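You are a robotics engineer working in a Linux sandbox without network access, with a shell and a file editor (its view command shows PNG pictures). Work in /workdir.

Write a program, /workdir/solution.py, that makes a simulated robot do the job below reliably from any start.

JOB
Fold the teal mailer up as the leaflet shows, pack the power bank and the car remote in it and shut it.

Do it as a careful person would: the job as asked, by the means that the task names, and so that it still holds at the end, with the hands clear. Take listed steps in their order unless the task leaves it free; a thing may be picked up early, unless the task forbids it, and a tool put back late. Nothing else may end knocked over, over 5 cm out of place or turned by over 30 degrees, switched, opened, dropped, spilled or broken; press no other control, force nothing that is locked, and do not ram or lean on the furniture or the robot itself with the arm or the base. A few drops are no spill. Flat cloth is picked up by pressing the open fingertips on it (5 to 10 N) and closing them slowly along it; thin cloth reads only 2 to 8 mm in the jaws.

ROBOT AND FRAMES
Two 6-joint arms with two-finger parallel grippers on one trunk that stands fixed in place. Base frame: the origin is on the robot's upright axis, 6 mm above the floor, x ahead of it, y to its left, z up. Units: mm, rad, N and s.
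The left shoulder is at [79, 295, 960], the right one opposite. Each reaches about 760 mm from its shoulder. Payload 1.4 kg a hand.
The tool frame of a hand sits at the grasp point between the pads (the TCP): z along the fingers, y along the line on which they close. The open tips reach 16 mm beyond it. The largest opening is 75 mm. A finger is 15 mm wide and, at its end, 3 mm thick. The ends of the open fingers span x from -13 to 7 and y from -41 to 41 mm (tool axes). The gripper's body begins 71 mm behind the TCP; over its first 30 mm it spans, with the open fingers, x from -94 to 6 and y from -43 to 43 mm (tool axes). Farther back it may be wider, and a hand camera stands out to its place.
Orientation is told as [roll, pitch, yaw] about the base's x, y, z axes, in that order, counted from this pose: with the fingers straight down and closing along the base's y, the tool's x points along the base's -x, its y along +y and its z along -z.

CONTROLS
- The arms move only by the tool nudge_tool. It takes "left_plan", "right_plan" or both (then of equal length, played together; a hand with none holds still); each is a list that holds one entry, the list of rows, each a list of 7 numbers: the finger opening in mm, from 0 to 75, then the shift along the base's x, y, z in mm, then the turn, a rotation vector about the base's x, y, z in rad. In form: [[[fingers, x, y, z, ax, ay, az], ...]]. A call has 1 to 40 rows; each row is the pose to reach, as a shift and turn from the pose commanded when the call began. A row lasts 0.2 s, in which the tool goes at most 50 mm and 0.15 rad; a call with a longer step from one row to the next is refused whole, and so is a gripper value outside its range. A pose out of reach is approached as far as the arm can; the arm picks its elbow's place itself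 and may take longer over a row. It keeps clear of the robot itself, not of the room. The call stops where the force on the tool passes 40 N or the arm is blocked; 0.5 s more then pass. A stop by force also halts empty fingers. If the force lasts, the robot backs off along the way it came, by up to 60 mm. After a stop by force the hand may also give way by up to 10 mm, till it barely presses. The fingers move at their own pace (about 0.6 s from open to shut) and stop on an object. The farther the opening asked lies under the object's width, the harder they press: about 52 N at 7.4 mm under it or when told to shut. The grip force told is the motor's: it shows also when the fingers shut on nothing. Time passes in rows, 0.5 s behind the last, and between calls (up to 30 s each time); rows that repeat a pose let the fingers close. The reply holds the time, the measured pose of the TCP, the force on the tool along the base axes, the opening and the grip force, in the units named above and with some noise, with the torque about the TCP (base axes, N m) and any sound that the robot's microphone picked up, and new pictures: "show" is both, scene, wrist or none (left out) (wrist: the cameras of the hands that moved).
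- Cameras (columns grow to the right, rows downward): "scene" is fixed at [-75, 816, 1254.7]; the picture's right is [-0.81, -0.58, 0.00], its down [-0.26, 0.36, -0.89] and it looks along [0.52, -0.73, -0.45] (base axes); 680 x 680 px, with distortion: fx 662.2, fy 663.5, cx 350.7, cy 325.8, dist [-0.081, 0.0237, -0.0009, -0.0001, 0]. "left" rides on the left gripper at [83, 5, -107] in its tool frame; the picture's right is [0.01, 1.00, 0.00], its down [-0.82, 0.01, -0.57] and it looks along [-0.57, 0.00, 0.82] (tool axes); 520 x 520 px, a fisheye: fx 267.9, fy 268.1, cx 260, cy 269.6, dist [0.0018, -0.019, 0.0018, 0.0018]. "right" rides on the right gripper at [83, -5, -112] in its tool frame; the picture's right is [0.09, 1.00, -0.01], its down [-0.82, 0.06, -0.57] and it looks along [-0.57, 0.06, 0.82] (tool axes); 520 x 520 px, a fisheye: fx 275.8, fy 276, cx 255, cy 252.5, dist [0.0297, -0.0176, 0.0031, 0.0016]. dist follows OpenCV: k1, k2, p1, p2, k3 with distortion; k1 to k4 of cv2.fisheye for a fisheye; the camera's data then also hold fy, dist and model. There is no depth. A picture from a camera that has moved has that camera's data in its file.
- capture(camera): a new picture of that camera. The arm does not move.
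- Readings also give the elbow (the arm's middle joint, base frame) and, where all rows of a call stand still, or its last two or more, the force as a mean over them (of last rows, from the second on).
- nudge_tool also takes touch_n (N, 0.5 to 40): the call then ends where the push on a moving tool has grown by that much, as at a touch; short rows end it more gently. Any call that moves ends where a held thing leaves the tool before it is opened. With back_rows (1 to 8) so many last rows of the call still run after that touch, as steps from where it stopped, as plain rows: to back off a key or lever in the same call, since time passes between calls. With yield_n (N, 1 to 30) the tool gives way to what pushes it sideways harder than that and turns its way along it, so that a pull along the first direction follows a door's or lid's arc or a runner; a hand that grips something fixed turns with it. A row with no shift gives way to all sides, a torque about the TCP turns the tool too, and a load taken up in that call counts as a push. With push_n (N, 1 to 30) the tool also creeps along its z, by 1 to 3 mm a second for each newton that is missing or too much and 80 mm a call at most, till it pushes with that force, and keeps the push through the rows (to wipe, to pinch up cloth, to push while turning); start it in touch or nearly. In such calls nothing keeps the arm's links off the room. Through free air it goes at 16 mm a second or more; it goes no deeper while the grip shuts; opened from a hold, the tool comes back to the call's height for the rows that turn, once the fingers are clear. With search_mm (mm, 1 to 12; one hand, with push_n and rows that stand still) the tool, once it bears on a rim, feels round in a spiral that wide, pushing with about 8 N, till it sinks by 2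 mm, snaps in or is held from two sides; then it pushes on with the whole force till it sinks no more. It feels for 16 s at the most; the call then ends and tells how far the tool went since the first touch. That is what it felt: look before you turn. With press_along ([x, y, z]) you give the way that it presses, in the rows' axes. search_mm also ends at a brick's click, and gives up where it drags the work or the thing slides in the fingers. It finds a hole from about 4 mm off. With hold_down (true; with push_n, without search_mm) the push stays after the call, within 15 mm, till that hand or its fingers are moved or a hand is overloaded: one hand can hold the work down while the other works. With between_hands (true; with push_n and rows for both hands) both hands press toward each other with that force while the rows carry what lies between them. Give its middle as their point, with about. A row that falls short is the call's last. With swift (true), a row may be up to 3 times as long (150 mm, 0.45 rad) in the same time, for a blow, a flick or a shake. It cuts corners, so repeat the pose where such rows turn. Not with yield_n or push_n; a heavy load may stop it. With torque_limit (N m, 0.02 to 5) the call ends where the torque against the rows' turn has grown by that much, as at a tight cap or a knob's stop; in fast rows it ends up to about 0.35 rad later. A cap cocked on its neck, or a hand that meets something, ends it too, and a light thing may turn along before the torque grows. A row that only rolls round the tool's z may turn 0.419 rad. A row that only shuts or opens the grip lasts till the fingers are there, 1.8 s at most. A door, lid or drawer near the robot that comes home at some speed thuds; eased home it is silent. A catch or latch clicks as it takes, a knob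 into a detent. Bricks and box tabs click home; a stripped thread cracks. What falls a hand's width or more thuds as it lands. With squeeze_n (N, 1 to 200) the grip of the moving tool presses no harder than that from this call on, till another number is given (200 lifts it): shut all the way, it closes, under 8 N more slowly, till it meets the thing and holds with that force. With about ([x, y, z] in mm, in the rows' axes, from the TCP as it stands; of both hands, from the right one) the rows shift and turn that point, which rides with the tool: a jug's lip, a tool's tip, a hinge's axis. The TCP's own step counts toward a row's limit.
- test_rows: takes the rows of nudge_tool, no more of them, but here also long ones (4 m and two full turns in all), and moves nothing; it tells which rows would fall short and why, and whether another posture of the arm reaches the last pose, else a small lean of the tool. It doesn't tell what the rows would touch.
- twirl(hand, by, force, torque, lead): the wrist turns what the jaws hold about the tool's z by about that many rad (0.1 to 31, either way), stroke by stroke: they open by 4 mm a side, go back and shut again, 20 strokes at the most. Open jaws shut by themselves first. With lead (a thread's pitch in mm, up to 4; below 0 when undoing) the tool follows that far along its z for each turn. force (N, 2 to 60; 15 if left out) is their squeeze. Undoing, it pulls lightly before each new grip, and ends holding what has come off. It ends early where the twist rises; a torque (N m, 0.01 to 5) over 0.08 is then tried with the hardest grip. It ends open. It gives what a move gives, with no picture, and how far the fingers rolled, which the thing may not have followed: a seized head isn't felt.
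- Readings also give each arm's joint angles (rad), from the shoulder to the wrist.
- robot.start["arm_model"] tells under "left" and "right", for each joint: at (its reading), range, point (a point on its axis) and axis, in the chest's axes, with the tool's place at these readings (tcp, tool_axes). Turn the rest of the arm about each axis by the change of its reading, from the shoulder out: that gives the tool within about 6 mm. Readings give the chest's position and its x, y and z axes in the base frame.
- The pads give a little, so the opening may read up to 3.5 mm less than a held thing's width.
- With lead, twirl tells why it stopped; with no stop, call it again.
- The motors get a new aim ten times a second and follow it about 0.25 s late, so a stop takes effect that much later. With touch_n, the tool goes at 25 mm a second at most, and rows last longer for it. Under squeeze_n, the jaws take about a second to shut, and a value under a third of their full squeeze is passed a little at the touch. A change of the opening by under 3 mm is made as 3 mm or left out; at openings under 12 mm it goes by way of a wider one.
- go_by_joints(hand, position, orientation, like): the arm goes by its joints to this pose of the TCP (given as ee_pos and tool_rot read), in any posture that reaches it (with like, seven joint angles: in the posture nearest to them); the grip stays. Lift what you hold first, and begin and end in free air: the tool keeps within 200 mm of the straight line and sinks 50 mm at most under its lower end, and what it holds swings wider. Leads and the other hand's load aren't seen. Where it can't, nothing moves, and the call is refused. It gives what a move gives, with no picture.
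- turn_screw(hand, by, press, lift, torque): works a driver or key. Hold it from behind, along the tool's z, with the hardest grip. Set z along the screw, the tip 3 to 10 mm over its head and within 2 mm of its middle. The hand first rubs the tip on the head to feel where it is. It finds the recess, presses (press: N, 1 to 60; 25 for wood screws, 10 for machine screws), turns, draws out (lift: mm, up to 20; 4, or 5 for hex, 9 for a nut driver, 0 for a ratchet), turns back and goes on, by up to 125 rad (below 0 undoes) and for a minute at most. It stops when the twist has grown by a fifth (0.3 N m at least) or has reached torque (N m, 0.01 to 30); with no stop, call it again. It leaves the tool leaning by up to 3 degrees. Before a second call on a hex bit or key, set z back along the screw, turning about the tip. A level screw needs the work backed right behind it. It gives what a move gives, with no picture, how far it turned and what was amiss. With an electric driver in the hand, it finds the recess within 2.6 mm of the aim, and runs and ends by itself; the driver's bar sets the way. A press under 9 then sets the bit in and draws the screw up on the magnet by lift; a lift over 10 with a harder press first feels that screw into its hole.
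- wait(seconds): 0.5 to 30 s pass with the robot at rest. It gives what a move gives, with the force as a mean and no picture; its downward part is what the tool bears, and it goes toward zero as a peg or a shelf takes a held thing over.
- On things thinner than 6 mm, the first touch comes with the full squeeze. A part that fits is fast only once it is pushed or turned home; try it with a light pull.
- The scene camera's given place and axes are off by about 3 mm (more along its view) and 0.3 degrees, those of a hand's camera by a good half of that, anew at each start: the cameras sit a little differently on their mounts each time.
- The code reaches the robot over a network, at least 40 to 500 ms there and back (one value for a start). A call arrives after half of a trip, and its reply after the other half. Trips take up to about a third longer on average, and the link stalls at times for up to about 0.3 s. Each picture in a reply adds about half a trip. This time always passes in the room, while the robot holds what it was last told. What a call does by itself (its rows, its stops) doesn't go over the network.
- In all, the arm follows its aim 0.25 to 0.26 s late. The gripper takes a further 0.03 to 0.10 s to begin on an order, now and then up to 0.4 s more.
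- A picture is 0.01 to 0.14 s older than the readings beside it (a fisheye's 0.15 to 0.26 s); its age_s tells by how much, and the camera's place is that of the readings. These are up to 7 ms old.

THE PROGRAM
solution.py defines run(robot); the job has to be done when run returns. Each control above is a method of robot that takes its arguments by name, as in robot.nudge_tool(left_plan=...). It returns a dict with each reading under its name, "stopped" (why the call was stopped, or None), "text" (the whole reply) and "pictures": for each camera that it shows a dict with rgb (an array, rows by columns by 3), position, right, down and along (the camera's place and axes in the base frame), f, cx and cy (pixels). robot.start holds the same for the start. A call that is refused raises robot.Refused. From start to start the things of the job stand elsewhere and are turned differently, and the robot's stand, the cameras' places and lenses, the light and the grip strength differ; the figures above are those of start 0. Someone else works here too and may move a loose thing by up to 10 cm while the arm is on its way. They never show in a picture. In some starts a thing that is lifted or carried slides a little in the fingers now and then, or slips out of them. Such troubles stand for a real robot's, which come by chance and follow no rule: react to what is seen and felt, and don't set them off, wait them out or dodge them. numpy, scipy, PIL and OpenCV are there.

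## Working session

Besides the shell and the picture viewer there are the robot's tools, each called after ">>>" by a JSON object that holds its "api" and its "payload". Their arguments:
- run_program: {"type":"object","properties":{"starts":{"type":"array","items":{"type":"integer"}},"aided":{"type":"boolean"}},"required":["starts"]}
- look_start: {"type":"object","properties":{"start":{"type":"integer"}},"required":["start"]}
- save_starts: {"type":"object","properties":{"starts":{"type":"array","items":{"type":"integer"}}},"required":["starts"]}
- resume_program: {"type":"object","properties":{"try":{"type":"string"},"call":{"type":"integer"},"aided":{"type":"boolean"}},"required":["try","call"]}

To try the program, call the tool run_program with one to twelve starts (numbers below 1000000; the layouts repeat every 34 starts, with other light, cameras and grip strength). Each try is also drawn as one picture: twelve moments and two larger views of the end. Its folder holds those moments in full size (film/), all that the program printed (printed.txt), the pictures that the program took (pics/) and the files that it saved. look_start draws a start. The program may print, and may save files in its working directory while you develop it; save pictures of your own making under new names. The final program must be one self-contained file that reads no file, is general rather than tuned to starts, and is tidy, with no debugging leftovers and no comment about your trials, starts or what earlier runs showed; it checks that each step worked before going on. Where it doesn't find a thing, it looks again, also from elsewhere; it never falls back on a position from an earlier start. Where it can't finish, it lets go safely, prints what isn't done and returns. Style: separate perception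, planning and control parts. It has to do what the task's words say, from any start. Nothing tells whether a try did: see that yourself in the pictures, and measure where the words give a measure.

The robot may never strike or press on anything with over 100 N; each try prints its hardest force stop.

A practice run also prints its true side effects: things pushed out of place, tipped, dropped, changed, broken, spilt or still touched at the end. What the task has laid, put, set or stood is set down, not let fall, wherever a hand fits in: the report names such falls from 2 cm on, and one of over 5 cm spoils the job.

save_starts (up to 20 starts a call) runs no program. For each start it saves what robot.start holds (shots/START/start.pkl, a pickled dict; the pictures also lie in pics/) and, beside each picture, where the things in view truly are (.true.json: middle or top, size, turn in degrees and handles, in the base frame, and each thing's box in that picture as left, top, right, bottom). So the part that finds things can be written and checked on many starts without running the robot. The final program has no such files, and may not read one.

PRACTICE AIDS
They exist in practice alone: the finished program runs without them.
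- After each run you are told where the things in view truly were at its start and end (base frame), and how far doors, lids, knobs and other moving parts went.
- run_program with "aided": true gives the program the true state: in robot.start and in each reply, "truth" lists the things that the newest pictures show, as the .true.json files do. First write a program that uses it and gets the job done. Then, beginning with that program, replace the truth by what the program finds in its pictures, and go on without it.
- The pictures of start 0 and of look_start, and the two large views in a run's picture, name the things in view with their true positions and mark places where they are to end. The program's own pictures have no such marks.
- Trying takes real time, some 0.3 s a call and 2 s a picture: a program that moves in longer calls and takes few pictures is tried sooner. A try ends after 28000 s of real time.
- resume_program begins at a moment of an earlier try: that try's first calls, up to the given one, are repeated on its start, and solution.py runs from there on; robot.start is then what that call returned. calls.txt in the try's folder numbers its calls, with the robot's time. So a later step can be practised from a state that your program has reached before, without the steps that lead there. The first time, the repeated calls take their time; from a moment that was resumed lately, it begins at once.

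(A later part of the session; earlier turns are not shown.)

```bash
cd /workdir && cat src/f_planning.py
```

```text
# ================================================================ planning

class Frame:
    """Axes to plan in. With side -1 they are mirrored in x, and the hands change places."""

    def __init__(self, place, side=1):
        self.place, self.side = place, side
        self.left, self.right = HANDS[::side]
        self.axes = place[:3, :3] @ np.diag([side, 1, 1])

    def way(self, point, turn, on=tip(), opening=None, force=None):
        """The way that puts the tool's point `on` at `point`, where it exerts `force`."""
        tcp = self.axes @ (np.asarray(point, float) - turn @ on) + self.place[:3, 3]
        if force is not None:
            force = self.axes @ np.asarray(force, float)
            force = np.r_[force, np.cross(self.axes @ turn @ on, force)]
        return Way(pose(self.axes @ turn @ np.diag([1, self.side, 1]), tcp), opening, force)

    def watch(self, point, azimuth, lean, distance, opening=None):
        """The way from which a hand's camera has a point in plain view."""
        return self.way(point, leaning(azimuth, lean), np.array([55, 0, distance]), opening)

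    def locate(self, tool, on=tip()):
        return self.axes.T @ (apply(tool, on * [1, self.side, 1]) - self.place[:3, 3])


BASE = Frame(np.eye(4))
CORNER = tip(0, 7)


# ---------------------------------------------------------------- looking around

def rest_way(hand, height):
    return Way(pose(leaning(180), [300, OUTWARD[hand] * 390, height + 200]))


def survey_ways(hand, height):
    """Where a hand looks at its half of the table from."""
    s = OUTWARD[hand]
    return [Way(pose(leaning(180 + s * turn, lean), [x, s * y, height + z]), 75)
            for x, y, z, turn, lean in ((290, 500, 220, 35, 5), (450, 450, 230, 20, 28), (260, 310, 220, 0, 0),
                                        (440, 240, 240, -10, 25), (370, 90, 220, -30, 8))]


def calibration_ways(rig, hand, blank):
    """Poses of widely differing lean and spin from which a hand sees the flat blank."""
    middle = apply(blank, [0, 40, 0])
    azimuth = rig.azimuth(hand, middle)
    ways = []
    for aside, lean, spin, height, back in (
            (0, 16, 0, 70, 0), (0, 16, 80, 80, 0), (0, 45, 85, 70, 40), (0, 68, 88, 110, 60), (70, 40, 0, 110, 0),
            (75, 40, -75, 80, 40), (0, -18, 0, 90, 100), (0, 30, 0, 130, 130), (0, 62, 0, 130, 90), (-75, 40, 75, 80, 40),
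            (-70, 40, 0, 110, 0), (0, 68, -88, 110, 60), (0, 45, -85, 70, 40), (0, 16, -80, 80, 0), (0, 8, 0, 150, 110)):
        turn = leaning(azimuth + aside, lean, spin)
        point = middle + UP * height + turn[:, 0] * [1, 1, 0] * (110 if aside and not spin else 0)
        nearer = (BASE.way(point + rz(azimuth) @ [far, 0, 0], turn) for far in range(back, back + 200, 20))
        ways += [way for way in [next((way for way in nearer if rig.reaches(hand, [way], 0.12)), None)] if way]
    return ways


def blank_watch_way(rig, hand, blank):
    """Where a hand sees the flat blank from and leaves room for the other."""
    point = apply(blank, HUB) + [0, OUTWARD[hand] * 115, 0]
    return BASE.watch(point, rig.azimuth(hand, point), 25, 110, 0)


def crosswise_watch_ways(frame):
    return {frame.left: [frame.watch([0, 170, 40], 145, 25, 130)], frame.right: [frame.watch([0, -60, 20], 220, 30, 140)]}


def box_watch_way(frame):
    return frame.watch([55, 0, 45], -45, 45, 150)


def aside_way(frame):
    """Where the frame's right hand waits beside the box."""
    return frame.way([230, -40, 150], leaning(-45, 40))


# ---------------------------------------------------------------- the work place
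# The walls at the lid's side and opposite are folded with the blank crosswise, the rest with its front to the robot.

HUB = np.array([0, 15, 0.0])


def work_places(table, blank):
    """The side that the lid is turned to, and the mailer's places for the two parts of the folding."""
    middles = corners(np.arange(365, 495, 5), [0], [blank[2, 3]])
    lack = np.maximum(0, 120 - table.room(middles)) ** 2 + np.maximum(0, 235 - table.clearance(middles)) ** 2
    middle = middles[np.argmin(lack + np.abs(middles[:, 0] - 405))]
    side = 1 if blank[0, 0] > 0 else -1
    return side, pose(rz(90 - 90 * side), middle - [0, 55 * side, 0]), pose(rz(-90), np.maximum(middle, [425, 0, 0]))


def slid(blank, shift, turn):
    """The blank's place after a shift and a turn about its hub."""
    return displaced(blank @ pose(place=HUB), np.r_[shift, UP * np.radians(turn)]) @ pose(place=-HUB)


def slide_between(blank, goal):
    return (apply(goal, HUB) - apply(blank, HUB)) * [1, 1, 0], wrap(bearing(goal[:, 0]) - bearing(blank[:, 0]))


def swept(*places):
    """Points that the flat blank's rim passes on its way through the places."""
    return np.vstack([apply(slid(start, *(whole * part for whole in slide_between(start, end))), BLANK.rim[::6])
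                      for start, end in zip(places, places[1:]) for part in np.linspace(0, 1, 7)])


def drag_stroke(rig, table, blank, goal):
    """For each hand, the ways down onto the flat blank and those that drag it some way toward its goal."""
    shift, turn = slide_between(blank, goal)
    shift, turn = shift * min(1.3, 80 / (np.linalg.norm(shift) + 1e-6)), np.clip(turn * 1.3, -60, 60)

    def tracks(shift_share, turn_share):
        return np.array([[apply(blank, HUB) + shift * shift_share * part + rz(turn * turn_share * (part - 0.5)) @ [0, s, 0]
                          for part in np.linspace(0, 1, 7)] for s in (100, -100)])

    def merit(shares):
        rim = apply(slid(blank, 0.75 * shift * shares[0], 0.7 * turn * shares[1]), BLANK.rim)
        gain = np.linalg.norm(shift) * shares[0] + abs(turn) * shares[1]
        return gain / 5 + min(25, table.room(tracks(*shares).reshape(-1, 3)).min()) + min(15, table.clearance(rim).min()) / 3

    down, drag = {}, {}
    for hand, track in zip(HANDS, tracks(*max(((1, 1), (1, 0.5), (1, 0.1), (0.5, 1), (0.1, 1)), key=merit))):
        lean = leaning(rig.azimuth(hand, track[3]), 11)
        pulls = np.gradient(track, axis=0)
        pulls *= 7 / (np.linalg.norm(pulls, axis=1, keepdims=True) + 0.5)
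        down[hand] = [BASE.way(track[0] + UP * z, lean, CORNER, 0) for z in (40, 10)]
        drag[hand] = [BASE.way(point, lean, CORNER, force=DOWN * 11 + pull)
                      for point, pull in [(track[0], 0), *zip(track, pulls)]]
    return down, drag


# ---------------------------------------------------------------- the items

# How an item is taken: the tool's pose in the item's frame, and the hand's lean along the item.
Grasp = namedtuple('Grasp', 'tool lean')

PACKING_LEANS = {BANK: (20, 27, 13, 34, 6), REMOTE: (38, 32, 44)}


def grasp_way(item, grasp, height=0, opening=None):
    return Way(shifted(item.place @ grasp.tool, UP * height), opening)


def aligned(item, other):
    """The item with its frame turned end for end if that is nearer to the other's."""
    return item._replace(place=item.place @ pose(rz(180 * (item.place[:, 0] @ other.place[:, 0] < 0))))


def wide_opening(item):
    return min(75, item.size[1] + 24)


def hover_way(item, grasp, back):
    return Way(item.place @ grasp.tool @ pose(place=[-0.2 * back, 0, -back]), wide_opening(item))


def choose_grasp(rig, hand, item, for_packing):
    """The best grasp across an item that the hand can reach, or None."""
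    leans = PACKING_LEANS[item.name] if for_packing else (25, 35, 15, 45, 5, 55, -8)
    slants = ((0, 0), (4, 0)) if for_packing else ((0, 0), (4, 0), (7, 0), (7, 10), (10, 10), (13, 15))
    for (roll, skew), lean in itertools.product(slants, leans):
        for end, rolled, skewed in itertools.product((0, 180), {roll, -roll}, {skew, -skew}):
            height = 4 - item.size[2] / 2 + max(0, wide_opening(item) / 2 * sin(roll) - 2)
            point = rz(end) @ [np.interp(lean, (8, 38), (8, 1)), 0, height]
            grasp = Grasp(BASE.way(point, rx(rolled) @ leaning(end + skewed, lean), CORNER).pose, lean)
            if rig.reaches(hand, [grasp_way(item, grasp), hover_way(item, grasp, 35)], 0.04):
                return grasp
    return None


def parking_place(rig, hand, table, item, grasp, busy):
    """The item on free table, away from the busy points, where the hand can set it down and take it again."""
    places = Ground.PLACES[::5, ::5].reshape(-1, 3) + UP * item.place[2, 3]
    places = places[places[:, 1] * OUTWARD[hand] > 100]
    margins = table.room(places) - 70, table.clearance(places) - 130, spatial.KDTree(busy).query(places)[0] - 125
    reach = np.linalg.norm((places - rig.arms[hand].points[0])[:, :2], axis=1)
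    costs = (np.minimum(margins, 0) ** 2).sum(axis=0) / 4 + np.linalg.norm(places - item.place[:3, 3], axis=1) + abs(reach - 420)
    end = bearing(grasp.tool[:, 0])
    for place, aside in itertools.product(places[np.argsort(costs)[:80]], (0, 25, -25)):
        parked = item._replace(place=pose(rz(rig.azimuth(hand, place) + aside - end), place))
        if rig.reaches(hand, [grasp_way(parked, grasp, height) for height in (0, 30)]) and choose_grasp(rig, hand, parked, True):
            return parked
    raise Trouble('there is no free place for the ' + item.name)


def packing_ways(frame, item, grasp, extent):
    """Ways for an item that is to end `extent` from the box's middle: beside the box, down into it, and out again."""
    length, width, height = item.size
    middle = inverse(grasp.tool)[:3, 3] * [1, 0, 1]
    if item.name == BANK:
        def at(dx, y, z, roll=14):
            return frame.way([extent - length / 2 + dx, y - 16 + 0.485 * width - width / 2 * cos(roll),
                              z + (CARD + height) / 2 + width / 2 * sin(roll)], rx(roll) @ leaning(0, grasp.lean), middle)
        return ([at(160, 0, 15), at(150, -10, 72), at(4, -3, 72)], [at(4, 0, 55), at(4, 14, 3), at(0, 14, 1), at(0, 14, 0)],
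                [at(0, 8, 25), at(0, -5, 75), at(150, -20, 90)])

    def at(dx, y, z, roll=12):
        return frame.way([extent - width / 2 + dx, y, z + (CARD + height) / 2 + width / 2 * sin(roll)],
                         ry(-roll) @ leaning(270, np.clip(grasp.lean, 35, 41)), middle)
    return ([at(130, -10, 20, 0), at(120, -10, 75, 0), at(-8, -3, 72, 8)], [at(-8, 2, 25), at(0, 2, 3), at(0, 2, 0)],
            [at(-4, 2, 20), at(-8, -10, 80, 8), at(150, -30, 100, 0)])


# ---------------------------------------------------------------- the front and the back wall

# A panel at the blank's rim: the side it lies on, where to take it, and where its free edge and its crease are.
Flap = namedtuple('Flap', 'name sign x edge crease')
FRONT_FLAP, TUCK_FLAP = Flap('front', -1, -25, LID, BACK), Flap('tuck', 1, 0, TUCK_END, TUCK)


def scoop_way(frame, flap, roll, span, jaws=None, height=0, ahead=0, press=25):
    """The inner one of two fingers `span` apart pins the card behind a flap's crease; rolling lifts the outer one."""
    s = flap.sign
    return frame.way([flap.x, s * (flap.crease - 14.5 + ahead), CARD / 2 + height], rx(s * roll) @ leaning(180, 8),
                     tip(-s * (span / 2 + 1.5), 7), jaws, press * np.array([0, -0.12 * s, -1]))


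def sweep_way(frame, s, angle, roll, radius=46, push=0):
    """Shut fingers behind the front (s = -1) or the back wall (s = 1), which stands at `angle`."""
    bent = min(angle, 155)
    return frame.way([-22, s * (BACK + radius * cos(angle)), radius * sin(angle)], rx(-s * roll) @ leaning(180, 5),
                     tip(-3 * s), 0, push * np.array([0, -s * sin(bent), cos(bent)]))


def pin_way(frame, point, roll, height=0, press=0):
    """Shut fingers, which lean to the front by `roll`, over or on a point of the floor."""
    return frame.way([*point, CARD / 2 + height], rx(roll) @ leaning(180, 10), CORNER, 0, DOWN * press)


# ---------------------------------------------------------------- the ears and the side walls

def hold_way(frame, wall=89, back=0, opening=None, press=0, lean=45):
    """The frame's left hand at the front wall, which stands at the angle `wall`."""
    slope = rx(90 - wall)
    return frame.way([-40, FRONT, 0] + slope @ [-0.3 * back, 0, 32 + back], slope @ leaning(180, lean),
                     opening=opening, force=DOWN * press)


def poke_way(frame, point, azimuth, lean=50, force=None):
    """Shut fingers that come from the right, with a flat side to the back."""
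    return frame.way(point, leaning(azimuth, lean, -90), opening=0, force=force)


def swing_way(frame, crease, s, angle, azimuth, radius, push=0, lean=50):
    """Shut fingers behind a flap that has swung by `angle` about an upright crease, to the front (s = 1) or back."""
    along, ahead = np.array([cos(angle), -s * sin(angle), 0]), np.array([-sin(angle), -s * cos(angle), 0])
    return poke_way(frame, crease + along * radius - ahead * 5, azimuth, lean, ahead * push)


def ear_ways(frame, s):
    """Ways to behind the back (s = 1) or the front ear, those that fold it in, and those away from it."""
    def swing(*rows):
        return [swing_way(frame, [EAR, 54 * s, 16], s, *row) for row in rows]

    if s > 0:
        return ([poke_way(frame, [200, 20, 110], -10), poke_way(frame, [190, 100, 90], -10),
                 poke_way(frame, [165, 100, 55], -10), *swing((-60, -8, 46))],
                swing((-30, -5, 38), (0, -10, 38), (20, -15, 38, 1), (45, -25, 38, 2), (70, -35, 38, 2), (90, -40, 38, 2),
                      (115, -45, 36, 2), (140, -45, 34, 2), (160, -45, 34, 2)),
                [*swing((130, -45, 34), (95, -45, 34), (60, -45, 34)), poke_way(frame, [150, 10, 50], -35)])
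    return ([poke_way(frame, [165, -40, 70], -20), poke_way(frame, [160, -105, 30], -20), *swing((-60, -20, 48))],
            swing((-30, -20, 40), (0, -20, 38, 1), (20, -20, 38, 1), (45, -20, 38, 2), (70, -20, 38, 2), (90, -15, 38, 2),
                  (115, -10, 36, 2), (140, -5, 34, 2), (155, 0, 34, 2)),
            [*swing((130, 0, 34), (95, 0, 34), (60, 0, 34)), poke_way(frame, [170, -20, 50], 0)])


def tipped(frame, angle, lift):
    """The frame of the box when it is lifted, and tipped about its left edge."""
    edge = pose(place=[-SIDE * frame.side, 0, 0])
    return Frame(frame.place @ edge @ pose(ry(-angle * frame.side), UP * lift) @ inverse(edge), frame.side)


def side_way(frame, x, z, roll, span=0, force=None, y=-5, lean=35, jaws=None):
    """The inner one of two fingers `span` apart at a point of the cross section through the right side wall."""
    return frame.way([x, y, z], ry(roll) @ leaning(270, lean), tip(span / 2 + 1.5, 4), span if jaws is None else jaws, force)


def under_side_way(frame, angle, radius, push=0):
    """Shut fingers under the side wall, which stands at `angle`."""
    along, ahead = np.array([cos(angle), 0, sin(angle)]), np.array([-sin(angle), 0, cos(angle)])
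    x, _, z = along * radius - ahead * 3
    return side_way(frame, SIDE + x, z, np.interp(angle, (35, 55, 90), (48, 45, 35)), force=ahead * push,
                    lean=np.interp(angle, (15, 35, 75), (10, 15, 35)))


def rolling_ways(frame):
    """The jaws open over the upright side wall; the inner finger bends its top level, then the inner wall down."""
    return [side_way(frame, x, z, roll, span, [across, 0, -down]) for x, z, roll, span, across, down in (
        (86, 76, 35, 10, -5, 1), (78, 70, 35, 20, -6, 4), (73, 64, 35, 28, -4, 8), (72, 59, 35, 28, -2, 11),
        (72, 56, 35, 28, 0, 13), (66, 50, 28, 32, 1, 8), (64, 38, 15, 30, 1, 5), (68, 30, 0, 24, 0, 3),
        (74, 26, -4, 19, 0, 0), (78, 26, 0, 14, 0, 0))]


# ---------------------------------------------------------------- the lid

def lid_grip_way(frame, back=0, opening=None, press=0):
    """The frame's left hand at the upright lid, across its wing."""
    turn = leaning(180, 70)
    return frame.way([-67, BACK, 115] - turn[:, 2] * back, turn, opening=opening, force=DOWN * press)


def fork_way(frame, x, span, jaws=None):
    """The frame's left hand takes the upright lid and its folded wing between the fingers."""
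    return frame.way([x, 56 + span / 8, 93 - 0.2 * x], leaning(180, 78), tip(span / 2 + 1.5), span if jaws is None else jaws)


def wing_ways(frame, end):
    """Ways to behind the right wing of the upright lid, those that fold it to `end`, and those away from it."""
    def swing(*rows):
        return [swing_way(frame, [WING, BACK, 104], 1, *row, lean=72) for row in rows]

    return ([poke_way(frame, [190, 20, 120], -15, 72), poke_way(frame, [170, 82, 104], -10, 72), *swing((-30, -8, 38))],
            swing((0, -10, 38, 1), (20, -15, 38, 3), (45, -25, 38, 3), (70, -35, 38, 3), (90, -40, 38, 3),
                  (115, -45, 36, 3), (140, -50, 35, 3), (end, -55, 35, 3)),
            [*swing((130, -45, 34), (95, -45, 34), (60, -45, 34)), poke_way(frame, [150, 10, 104], -35, 72)])


def spread_way(frame, x, y):
    """Shut fingers that reach in between the wings from the front."""
    return frame.way([x, y, 112], leaning(-75, 65), opening=0)


def on_lid(lid, along):
    """A point on the middle line of the lid, which has come down by the angle `lid`."""
    return np.array([0, BACK, WALL]) + rx(lid) @ [0, 0, along]


def tuck_way(frame, angle, push=0, x=15, gap=0):
    """The right hand's front finger behind the tuck flap of the upright lid."""
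    return frame.way(on_lid(0, TUCK - LID) + rx(angle) @ [x, 3 + gap, 36], leaning(0, 50), tip(24, 7), 45,
                     rx(angle) @ [0, -push, 0])


def wedge_way(frame, lid, tuck, press=None, span=None, x=0, gap=0, lag=10):
    """The left hand's front finger holds the tuck flap at its angle while the rear one lies on the lid."""
    slant = np.interp(lid, (0, 20, 60), (12, 8, 3)) if press is None else 0
    press = 330 / (82 * sin(lid + slant) + 20 * cos(lid + slant)) if press is None else press
    span = (35 * sin(tuck) + 1.5 * (1 - cos(tuck))) / cos(lag) if span is None else span
    return frame.way(on_lid(lid, TUCK - LID) + rx(lid + tuck) @ [x, CARD / 2 + gap, 35],
                     rx(lid - lag) @ leaning(180, np.interp(lid, (0, 50), (50, 25))), tip(-span / 2, 7), span,
                     rx(-slant) @ DOWN * press)


def shut_way(frame, lid, press=0, roll=0, span=70):
    """The left hand's rear finger on the lid."""
    return frame.way(on_lid(lid, 80) + rx(lid) @ [0, CARD / 2, 0], rx(roll) @ leaning(180, 20), tip(span / 2, 7), span,
                     rx(lid) @ [0, -press, 0])
```

```bash
cd /workdir && cat src/g_job.py src/e_eyes.py
```

```text
# ================================================================ the job

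def attempts(done, count, failure):
    """Count the tries at a step until its check passes."""
    for number in range(count):
        if done():
            return
        yield number
    if not done():
        raise Trouble(failure)


class Job:
    def __init__(self, robot):
        self.rig = Rig(robot)
        self.eyes = Eyes(self.rig)
        self.side = self.crosswise = self.facing = None
        self.packed = set()

    def frame(self, side=1):
        return Frame(self.eyes.mailer.place, side)

    def angle(self, crease):
        return self.eyes.mailer.angles[crease]

    # ------------------------------------------------------------ looking

    def look_from(self, plans):
        self.rig.run(plans, speed=40, turn=0.14, dwell=4)
        return [self.eyes.view(hand) for hand in plans]

    def rest(self, *hands):
        self.rig.run({hand: [rest_way(hand, self.eyes.surface)] for hand in hands})

    def tour(self, hand, ways):
        """The views from those of the ways that the hand gets to."""
        for way in ways:
            try:
                yield from self.look_from({hand: [way]})
            except Halted:
                self.rest(hand)

    def examine(self, plans, worked=None):
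        """Take hands to where they see the mailer and find it; failing that, from higher up."""
        for higher in (40, 40, None):
            if self.eyes.follow_mailer(self.look_from(plans), worked or {}):
                return
            if higher is None:
                raise NotSeen('the mailer is not to be made out')
            plans = {hand: [Way(shifted(ways[-1].pose, [0, OUTWARD[hand] * 30, higher]))] for hand, ways in plans.items()}

    def find_blank(self):
        """Find the flat blank with both hands at once, which ties their calibrations together."""
        rig, eyes = self.rig, self.eyes
        for plans in ({hand: [blank_watch_way(rig, hand, eyes.mailer.place)] for hand in HANDS},
                      {hand: survey_ways(hand, eyes.surface)[3:4] for hand in HANDS}):
            if any([eyes.sight_blank(view) for view in self.look_from(plans)]):
                return
        raise NotSeen('the flat mailer is not to be seen')

    def survey(self):
        eyes, views = self.eyes, []
        self.rest(*HANDS)
        for hand in HANDS:
            eyes.touched = True
            for plan in (lambda: survey_ways(hand, eyes.surface), lambda: calibration_ways(self.rig, hand, eyes.mailer.place)):
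                for view in self.tour(hand, plan()):
                    eyes.sight_blank(view)
                    views.append(view)
                if eyes.mailer is None:
                    raise NotSeen('the flat mailer is not to be seen')
            self.rest(hand)
        self.find_blank()
        eyes.map_table(views)
        self.side, self.crosswise, self.facing = work_places(eyes.table, eyes.mailer.place)

    # ------------------------------------------------------------ handling the items

    def hand_for(self, name):
        others = [item.place[1, 3] for other, item in self.eyes.items.items() if other != name]
        return LEFT if self.eyes.items[name].place[1, 3] > np.clip(sum(others), -100, 100) else RIGHT

    def look_around_for(self, name):
        views = []
        self.rest(*HANDS)
        for hand in HANDS:
            views += self.tour(hand, survey_ways(hand, self.eyes.surface)[:4])
            self.rest(hand)
        if not self.eyes.sight_item(views, name, sure=False):
            raise NotSeen('the %s is not to be seen' % name)

    def reach_for(self, name):
        """Bring a hand to just above an item, looking again on the way.

        Gives the hand, the grasp, and whether the item can be packed in that grasp.
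        """
        rig, eyes, height = self.rig, self.eyes, 100
        for _ in range(10):
            if name not in eyes.items:
                self.look_around_for(name)
            item, hand = eyes.items[name], self.hand_for(name)
            best = choose_grasp(rig, hand, item, True)
            grasp = best or choose_grasp(rig, hand, item, False)
            if grasp is None:
                break
            way = hover_way(item, grasp, height)
            if not eyes.sight_item(self.look_from({hand: [way]}), name, sure=True):
                point = item.place[:3, 3]
                farther = BASE.watch(point, rig.azimuth(hand, point), 20, 190, 75)
                if not eyes.sight_item(self.look_from({hand: [farther]}), name, sure=False):
                    del eyes.items[name]
                height = 100
                continue
            off = np.linalg.norm(eyes.items[name].place[:3, 3] - item.place[:3, 3])
            if off < 4 and height < 100:
                eyes.items[name] = aligned(eyes.items[name], item)
                return hand, grasp, best is not None
            height = 35 if off < 20 else 100
        raise Trouble('the %s is not to be reached' % name)

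    def check_hold(self, hand, item):
        if not -6 < self.rig.opening(hand) - item.size[1] < 4:
            raise Dropped('the %s is not in the fingers' % item.name)

    def pick_up(self, hand, item, grasp):
        self.rig.move(hand, grasp_way(item, grasp), speed=10, dwell=1, squeeze_n=200)
        self.rig.move(hand, grasp_way(item, grasp, 0, 0), dwell=3, carrying=True)
        self.check_hold(hand, item)
        self.rig.move(hand, grasp_way(item, grasp, 18), speed=10, carrying=True)
        self.check_hold(hand, item)

    def set_aside(self, hand, item, grasp, busy):
        parked = parking_place(self.rig, hand, self.eyes.table, item, grasp, busy)
        self.rig.move(hand, grasp_way(parked, grasp, 18), speed=20, turn=0.1, carrying=True)
        self.rig.move(hand, grasp_way(parked, grasp, -1), speed=6, dwell=2, carrying=True)
        self.check_hold(hand, item)
        self.rig.move(hand, grasp_way(parked, grasp, 0, wide_opening(item)), dwell=2)
        self.eyes.items[item.name] = parked
        if not self.eyes.sight_item(self.look_from({hand: [hover_way(parked, grasp, 100)]}), item.name, sure=False):
            del self.eyes.items[item.name]

    def handle(self, name, done, busy, pack):
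        """Take an item and pack it or set it aside, anew whenever it is missed or lost."""
        for _ in attempts(done, 7, 'the %s could not be moved' % name):
            hand, grasp, packable = self.reach_for(name)
            item = self.eyes.items[name]
            try:
                self.pick_up(hand, item, grasp)
                if pack and packable:
                    self.put_in(hand, item, grasp)
                else:
                    self.set_aside(hand, item, grasp, busy)
            except (Dropped, Halted):
                self.rig.move(hand, Way(self.rig.true_pose(hand), wide_opening(item)), dwell=2)
                self.rig.rise([hand], 100)
            self.rest(hand)

    def clear_space(self):
        items, busy = self.eyes.items, swept(self.eyes.mailer.place, self.crosswise, self.facing)
        for name in USUAL_SIZES:
            self.handle(name, lambda: name in items and np.linalg.norm(busy - items[name].place[:3, 3], axis=1).min() > 100,
                        busy, pack=False)

    def put_in(self, hand, item, grasp):
        rig, frame = self.rig, self.frame(-OUTWARD[hand])
        sizes = {**USUAL_SIZES, **{name: item.size for name, item in self.eyes.items.items()}}
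        beside, down, out = packing_ways(frame, item, grasp, (sizes[BANK][0] + sizes[REMOTE][1] + 2) / 2)
        rig.move(hand, *beside, speed=20, turn=0.1, carrying=True)
        rig.move(hand, *down, speed=8, dwell=2, carrying=True)
        self.check_hold(hand, item)
        rig.move(hand, down[-1]._replace(opening=item.size[1] + 6), dwell=3)
        rig.move(hand, *out, speed=15)
        self.packed.add(item.name)

    def pack(self):
        for name in (REMOTE, BANK):
            self.examine_box()
            self.rest(*HANDS)
            self.handle(name, lambda: name in self.packed, swept(self.facing, self.facing), pack=True)

    # ------------------------------------------------------------ folding

    def lay_crosswise(self):
        rig, eyes = self.rig, self.eyes
        for stroke in range(14):
            self.find_blank()
            shift, turn = slide_between(eyes.mailer.place, self.crosswise)
            if max(np.linalg.norm(shift) / 2.5, abs(turn)) < max(5, stroke):
                return
            down, drag = drag_stroke(rig, eyes.table, eyes.mailer.place, self.crosswise)
            rig.run(down)
            rig.run(drag, speed=8)
            rig.rise(HANDS, 30)
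            eyes.touched = True
        raise Trouble('the flat mailer could not be slid into reach')

    def lift_flap(self, hand, flap):
        """Crease a flap until it stands far enough off the table for fingers to get under it."""
        rig, span = self.rig, flap.edge - flap.crease + 17
        for attempt in attempts(lambda: self.angle(flap.name) > 13, 8, 'the %s flap could not be lifted' % flap.name):
            roll = (-2.8, -2.8, -3.8, -2)[attempt % 4]
            self.examine({hand: [scoop_way(self.frame(self.side), flap, roll, span, span, z, press=0) for z in (70, 30)]})
            way = partial(scoop_way, self.frame(self.side), flap)
            rig.move(hand, way(roll, span, height=4, press=0), way(roll, span, press=0), way(roll, span), speed=5)
            rig.move(hand, way(roll, span - 6, span - 9), dwell=3)
            rig.move(hand, way(roll, span - 11, 40, ahead=3), dwell=2, squeeze_n=10)
            held = rig.opening(hand)
            rig.move(hand, *[way(angle, held, ahead=3) for angle in np.linspace(roll, 35, 6)[1:]], turn=0.13)
            rig.move(hand, Way(shifted(rig.true_pose(hand), UP * 5), 75), dwell=2, squeeze_n=200)
            self.examine({hand: [way(angle, held, height=z, press=0) for angle, z in ((35, 50), (0, 80))]}, {flap.name: (0, 40)})

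    def raise_front(self):
        rig, frame = self.rig, self.frame(self.side)
        self.rest(frame.left)
        self.lift_flap(frame.right, FRONT_FLAP)
        for attempt in attempts(lambda: self.angle('front') > 75, 3, 'the front wall does not stand'):
            frame = self.frame(self.side)
            sweep, pin = partial(sweep_way, frame, -1), partial(pin_way, frame, (0, 12), -35)
            rig.run({frame.left: [pin(60), pin(12)], frame.right: [sweep(45, 25, 110), sweep(11, 48, 76)]})
            rig.move(frame.left, pin(), pin(press=22), speed=6)
            rig.move(frame.right, sweep(5, 48, 66), *[sweep(angle, 48) for angle in (7, 20, 40, 60, 80)], sweep(100, 45),
                     sweep(120, 40), sweep(140, 35), sweep(155, 30), sweep(168, 30, push=4 * attempt), speed=8, dwell=6)
            rig.move(frame.right, sweep(140, 35), sweep(110, 40), sweep(80, 45), sweep(55, 45, 60), sweep(55, 45, 110), speed=15)
            rig.rise([frame.left], 70)
            self.examine(crosswise_watch_ways(frame), {'front': (20, 110), 'left front ear': (-50, 10), 'right front ear': (-50, 10)})

    def raise_back(self):
        rig, frame = self.rig, self.frame(self.side)
        self.lift_flap(frame.left, TUCK_FLAP)
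        for attempt in attempts(lambda: self.angle('back') > 82, 3, 'the back wall does not stand'):
            frame = self.frame(self.side)
            sweep, pin = partial(sweep_way, frame, 1), partial(pin_way, frame, (-22, -36))
            rig.run({frame.right: [pin(-12, 90), pin(-12, 12)], frame.left: [sweep(20, 20, 255), sweep(4, 48, 230)]})
            rig.move(frame.right, pin(-12), pin(-12, press=20), pin(20, press=20), pin(52, press=20), speed=8)
            rig.move(frame.left, sweep(1.6, 48, 220), sweep(1.7, 48, 200), speed=8)
            rig.move(frame.left, *[sweep(*row) for row in (
                (10, 48, 196), (25, 48, 188), (45, 45, 182), (65, 45, 170), (85, 45, 150), (100, 45, 140), (115, 45, 135),
                (135, 45, 130))], speed=15)
            rig.move(frame.left, *[sweep(*row) for row in (
                (138, 45, 90), (140, 40, 48, 3), (150, 30, 48, 6), (160, 25, 48, 10), (165, 20, 48, 14),
                (169, 15, 48, 22 + 3 * attempt))], speed=8, dwell=20)
            rig.move(frame.left, *[sweep(*row) for row in (
                (140, 40, 48, 2), (120, 45), (100, 48), (80, 48), (60, 48), (30, 48, 130))], speed=15)
            rig.move(frame.right, pin(20, press=15), pin(-12, press=10), pin(-12, 5), pin(-12, 90), speed=15)
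            self.examine(crosswise_watch_ways(frame), {'back': (0, 115), 'front': (20, 110)})

    def hold_front(self, frame, lean=45):
        """The frame's left hand takes the front wall."""
        rig, hand, way = self.rig, frame.left, partial(hold_way, frame, self.angle('front'), lean=lean)
        rig.move(hand, way(100, 40), way(45), squeeze_n=200)
        rig.move(hand, way(), speed=15, dwell=1)
        rig.move(hand, way(opening=0), dwell=3)

    def let_go(self, frame, lean=45):
        self.rig.move(frame.left, Way(self.rig.true_pose(frame.left), 30), dwell=2)
        self.rig.move(frame.left, hold_way(frame, back=90, lean=lean))
        self.examine_box()

    def turn_to_face(self):
        rig, frame = self.rig, self.frame(self.side)
        lean = np.interp(frame.place[0, 3], (365, 490), (17, 32))
        self.rest(frame.right)
        rig.move(frame.left, *[frame.way(point, leaning(170, lean)) for point in (
            [-60, 170, 200], [-70, 100, 245], [-80, -40, 245])])
        self.hold_front(frame, lean)
        step = difference(self.facing, frame.place)
        frames = [Frame(displaced(frame.place, step * np.repeat([part ** 2, part], 3)), self.side) for part in np.linspace(0, 1, 8)]
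        rig.move(frame.left, *[hold_way(each, 86, 3, lean=lean) for each in frames], hold_way(frames[-1], 86, lean=lean), turn=0.08)
        self.eyes.mailer = self.eyes.mailer._replace(place=self.facing)
        self.let_go(frames[-1], lean)

    def holding(self, side, *steps):
        """Do steps on one side of the box while the other hand holds the front wall upright."""
        frame = self.frame(side)
        self.rig.move(frame.right, aside_way(frame))
        self.hold_front(frame)
        self.rig.move(frame.left, hold_way(frame, press=6))
        for step in steps:
            step(side)
        self.let_go(self.frame(side))

    def fold_ears(self, side):
        hand = self.frame(side).right
        for s, ear in ((1, hand + ' back ear'), (-1, hand + ' front ear')):
            for _ in attempts(lambda: self.angle(ear) > 60, 3, 'the %s does not stay in' % ear):
                frame = self.frame(side)
                behind, fold, away = ear_ways(frame, s)
                self.rig.move(hand, *behind)
                self.rig.move(hand, *fold, speed=12, dwell=5)
                self.rig.move(hand, *away)
                self.examine({hand: [box_watch_way(frame)]}, {'back': (55, 100), ear: (-40, 110)})

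    def raise_side(self, side):
        rig, hand = self.rig, self.frame(side).right
        for _ in attempts(lambda: self.angle(hand + ' outer') > 30, 3, 'the %s side wall could not be raised' % hand):
            frame = self.frame(side)
            under = partial(under_side_way, frame)
            rig.run({frame.left: [hold_way(tipped(frame, 6, 4))], hand: [under(20, 157), under(4.4, 142)]})
            rig.move(hand, under(6, 104), speed=15)
            rig.run({frame.left: [hold_way(frame, press=6)], hand: [under(15, 100)]})
            rig.move(hand, under(35, 95, 1), under(55, 92, 1.5), under(75, 90, 2), under(90, 90, 2), under(97, 70, 3), speed=15)
            rig.move(hand, under(75, 90), under(55, 92), under(30, 95), under(22, 150), under(45, 190))
            self.examine({hand: [box_watch_way(frame)]}, {'back': (55, 100), hand + ' outer': (0, 70)})

    def right_back(self, side):
        for _ in range(2):
            if self.angle('back') < 87:
                frame = self.frame(side)
                self.rig.move(frame.right, *[poke_way(frame, point, -14) for point in (
                    [230, 0, 150], [220, 122, 90], [170, 122, 75], [92, 122, 80])])
                self.rig.move(frame.right, poke_way(frame, [92, 54, 80], -8), speed=12)
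                self.rig.move(frame.right, *[poke_way(frame, point, -8) for point in (
                    [92, 85, 80], [220, 85, 80], [230, 0, 150])])
                self.examine({frame.right: [box_watch_way(frame)]}, {'back': (55, 100)})

    def roll_side(self, side):
        rig, hand, clicks = self.rig, self.frame(side).right, self.rig.clicks
        for _ in attempts(lambda: rig.clicks > clicks, 1, 'the %s side wall does not latch' % hand):
            self.right_back(side)
            frame = self.frame(side)
            under, at = partial(under_side_way, frame), partial(side_way, frame)
            rig.move(hand, under(45, 190), under(22, 150), under(28, 95))
            rig.move(hand, under(55, 92, 1), under(75, 90, 1.5), under(90, 90, 2), speed=15)
            for way in rolling_ways(frame):
                rig.move(hand, way, speed=6, dwell=1)
            rig.move(hand, at(79, 26, 0, 10, jaws=0), dwell=10, squeeze_n=4)
            rig.move(hand, *[at(79, z, 0, 10, DOWN * press, jaws=0) for z, press in ((24, 4), (20, 7), (16, 9))], speed=3, dwell=3)
            rig.move(hand, at(75, 16, 0, 20), dwell=3, squeeze_n=200)
            rig.move(hand, at(72, 75, 0, 26, y=-30))
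            self.examine({hand: [box_watch_way(frame)]},
                         {hand + ' outer': (30, 100), hand + ' top': (20, 100), hand + ' inner': (20, 110)})

    # ------------------------------------------------------------ shutting

    def examine_box(self, worked=None):
        self.examine({self.frame(side).right: [box_watch_way(self.frame(side))] for side in (1, -1)}, worked)

    def fold_wing(self, side, end, dwell):
        frame = self.frame(side)
        behind, fold, away = wing_ways(frame, end)
        self.rig.move(frame.right, *behind)
        self.rig.move(frame.right, *fold, speed=12, dwell=dwell)
        self.rig.move(frame.right, *away)

    def fold_flaps(self):
        rig = self.rig
        self.examine_box()
        frame = self.frame()
        rig.move(LEFT, lid_grip_way(frame, 130, 50), lid_grip_way(frame, 70), squeeze_n=200)
        rig.move(LEFT, lid_grip_way(frame), speed=15)
        rig.move(LEFT, lid_grip_way(frame, opening=0, press=3), dwell=3)
        rig.move(RIGHT, tuck_way(frame, -10, x=170), tuck_way(frame, -10))
        rig.move(RIGHT, *[tuck_way(frame, angle, 4) for angle in (15, 40, 65, 90, 115, 135)], speed=12, dwell=1)
        rig.move(RIGHT, *[tuck_way(frame, angle) for angle in (110, 80, 45)], tuck_way(frame, 45, x=170))
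        self.fold_wing(1, 155, 2)
        fork = partial(fork_way, self.frame(-1))
        rig.move(RIGHT, fork(-120, 35), fork(-90, 35))
        rig.move(RIGHT, fork(-45, 35), fork(-45, 20), speed=12)
        rig.move(RIGHT, fork(-45, 8, 0), dwell=5)
        rig.move(LEFT, lid_grip_way(frame, opening=30), dwell=2)
        rig.move(LEFT, lid_grip_way(frame, 110))
        self.fold_wing(-1, 168, 30)
        rig.move(RIGHT, fork(-45, 35), dwell=2)
        rig.move(RIGHT, fork(-90, 35), fork(-150, 35))
        self.examine_box({'tuck': (20, 110), 'left wing': (30, 120), 'right wing': (30, 120)})
        for side in (1, -1):
            frame = self.frame(side)
            if self.angle(frame.right + ' wing') > 95:
                rig.move(frame.right, *[spread_way(frame, *point) for point in ((140, -30), (48, -20), (48, 10))])
                rig.move(frame.right, spread_way(frame, 70, 10), speed=6, dwell=1)
                rig.move(frame.right, *[spread_way(frame, *point) for point in ((55, 10), (55, -20), (140, -40))])
                self.examine_box()

    def shut(self):
        rig, frame = self.rig, self.frame()
        wedge = partial(wedge_way, frame)
        rig.move(RIGHT, aside_way(frame))
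        rig.move(LEFT, wedge(0, 65, 0, 50, -170, 25, 0), wedge(0, 65, 0, 50, 0, 20, 0), wedge(-2, 68, 0, 50, lag=0))
        rig.move(LEFT, wedge(0, 85, 4, 48), wedge(2, 105, 6, 42), wedge(5, 124, 8), speed=8, dwell=1)
        rig.move(LEFT, *[wedge(lid, 124) for lid in (15, 28, 42, 55, 68)], speed=6)
        rig.move(LEFT, shut_way(frame, 70, 3, 35, 45), shut_way(frame, 74, 3), speed=8)
        rig.move(LEFT, *[shut_way(frame, *row) for row in ((80, 6), (88, 7), (90, 12), (90, 22))], speed=4, dwell=5)
        rig.move(LEFT, *[shut_way(frame, lid) for lid in (90, 85, 75, 60)], speed=6)
        self.examine_box({'lid': (30, 95), 'tuck': (60, 110)})

    def steps(self):
        return [('look', self.survey), ('clear', self.clear_space), ('crosswise', self.lay_crosswise),
                ('front', self.raise_front), ('back', self.raise_back), ('turn', self.turn_to_face),
                ('ears', lambda: self.holding(self.side, self.fold_ears)),
                ('side1', lambda: self.holding(-self.side, self.fold_ears, self.raise_side, self.roll_side)),
                ('side2', lambda: self.holding(self.side, self.raise_side, self.roll_side)),
                ('pack', self.pack), ('flaps', self.fold_flaps), ('shut', self.shut)]
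class Eyes:
    """Takes pictures with the hands' cameras and keeps what they have shown."""

    FREE, ON_TABLE = (30, 30, 30, 0.1, 0.1, 0.1), (15, 15, 1, 0.004, 0.004, 0.1)
    WIDE, CLOSE = (24, 24, 16, 12, 8, 5, 3, 3, 2), (8, 6, 4, 3, 3, 2)
    USUAL_TABLE = 740.0

    def __init__(self, rig):
        self.rig = rig
        self.calibration = Calibration(rig.arms, self.USUAL_TABLE)
        self.mailer, self.table, self.items = None, None, {}
        self.touched = True

    @property
    def surface(self):
        return self.calibration.height - CARD / 2

    def view(self, hand):
        rig = self.rig
        picture = rig.picture(hand)
        view = View(picture, hand, rig.joints(hand), rig.read_pose(hand))
        view.camera = self.calibration.camera(view)
        parts = [apply(rig.true_pose(each), part) for each in HANDS
                 for part in gripper_parts(rig.opening(each)) + (wrist_parts() if each != hand else [])]
        for each in HANDS:
            _, shoulder, elbow, wrist = rig.arms[each].forward(rig.joints(each))[1][:4]
            parts += [(corners(*[(-45, 45)] * 3) + np.array(link)[:, None]).reshape(-1, 3)
                      for link in ((shoulder, elbow), (elbow, wrist)) if each != hand]
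        view.hide(parts, 6)
        return view

    def sight_blank(self, view):
        """Look for the flat blank and, if it is in view, improve the calibration by it."""
        calibration = self.calibration
        for anew in (False, True)[self.mailer is None:]:
            place = search_place([view], FLAT, calibration.height, range(0, 360, 4)) if anew else self.mailer.place
            mailer, covariance, found, due = fit_mailer([view], Mailer(place, FLAT), self.FREE, {}, self.WIDE)
            if found > max(80, 0.7 * due):
                calibration.add(view, mailer.place, covariance, self.touched)
                self.mailer, self.touched = Mailer(calibration.place(), FLAT), False
                return True
        return False

    def follow_mailer(self, views, worked):
        """Find the mailer again; `worked` gives the range of angles for each crease that may have changed much."""
        angles = {**self.mailer.angles, **{name: np.mean(limits) for name, limits in worked.items()}}
        loose = {name: 12 if name in worked else 6 if abs(angles[name]) > 8 else 1 for name in list(PANELS)[1:]}
        for anew in (False, True):
            place = search_place(views, angles, self.calibration.height, range(0, 360, 4)) if anew else self.mailer.place
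            mailer = fit_mailer(views, Mailer(place, angles), self.ON_TABLE, loose, self.WIDE)[0]._replace(angles=angles)
            for name, limits in worked.items():
                mailer = search_crease(views, mailer, name, *limits)
            mailer, _, found, due = fit_mailer(views, mailer, self.ON_TABLE, loose, self.CLOSE)
            if found > max(50, 0.6 * due):
                level = pose(rz(bearing(mailer.place[:, 0])), [*mailer.place[:2, 3], self.calibration.height])
                self.mailer = Mailer(level, mailer.angles)
                return True
        return False

    def sight_item(self, views, name, sure):
        """Look for an item on the table; with `sure`, only a close fit counts."""
        views = [view.without(self.mailer) for view in views]
        for item, fit in search_item(views, name, self.surface + USUAL_SIZES[name][2] / 2):
            if fit > (0.75 if sure else 0.55) and (self.table is None or self.table.room(item.place[:3, 3]) > 0):
                self.items[name] = item
                return True
        return False

    def map_table(self, views):
        """Find the items and the free table in pictures that were taken while the calibration went on."""
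        for view in views:
            view.camera = self.calibration.camera(view)
        ground = Ground([view.without(self.mailer) for view in views], self.surface)
        self.table = Table(ground, mailer_parts(self.mailer))
        for name in USUAL_SIZES:
            self.sight_item(views, name, sure=False)
        self.table = Table(ground, mailer_parts(self.mailer) + [
            apply(item.place, item_hull(item) * item.size) for item in self.items.values()])
```

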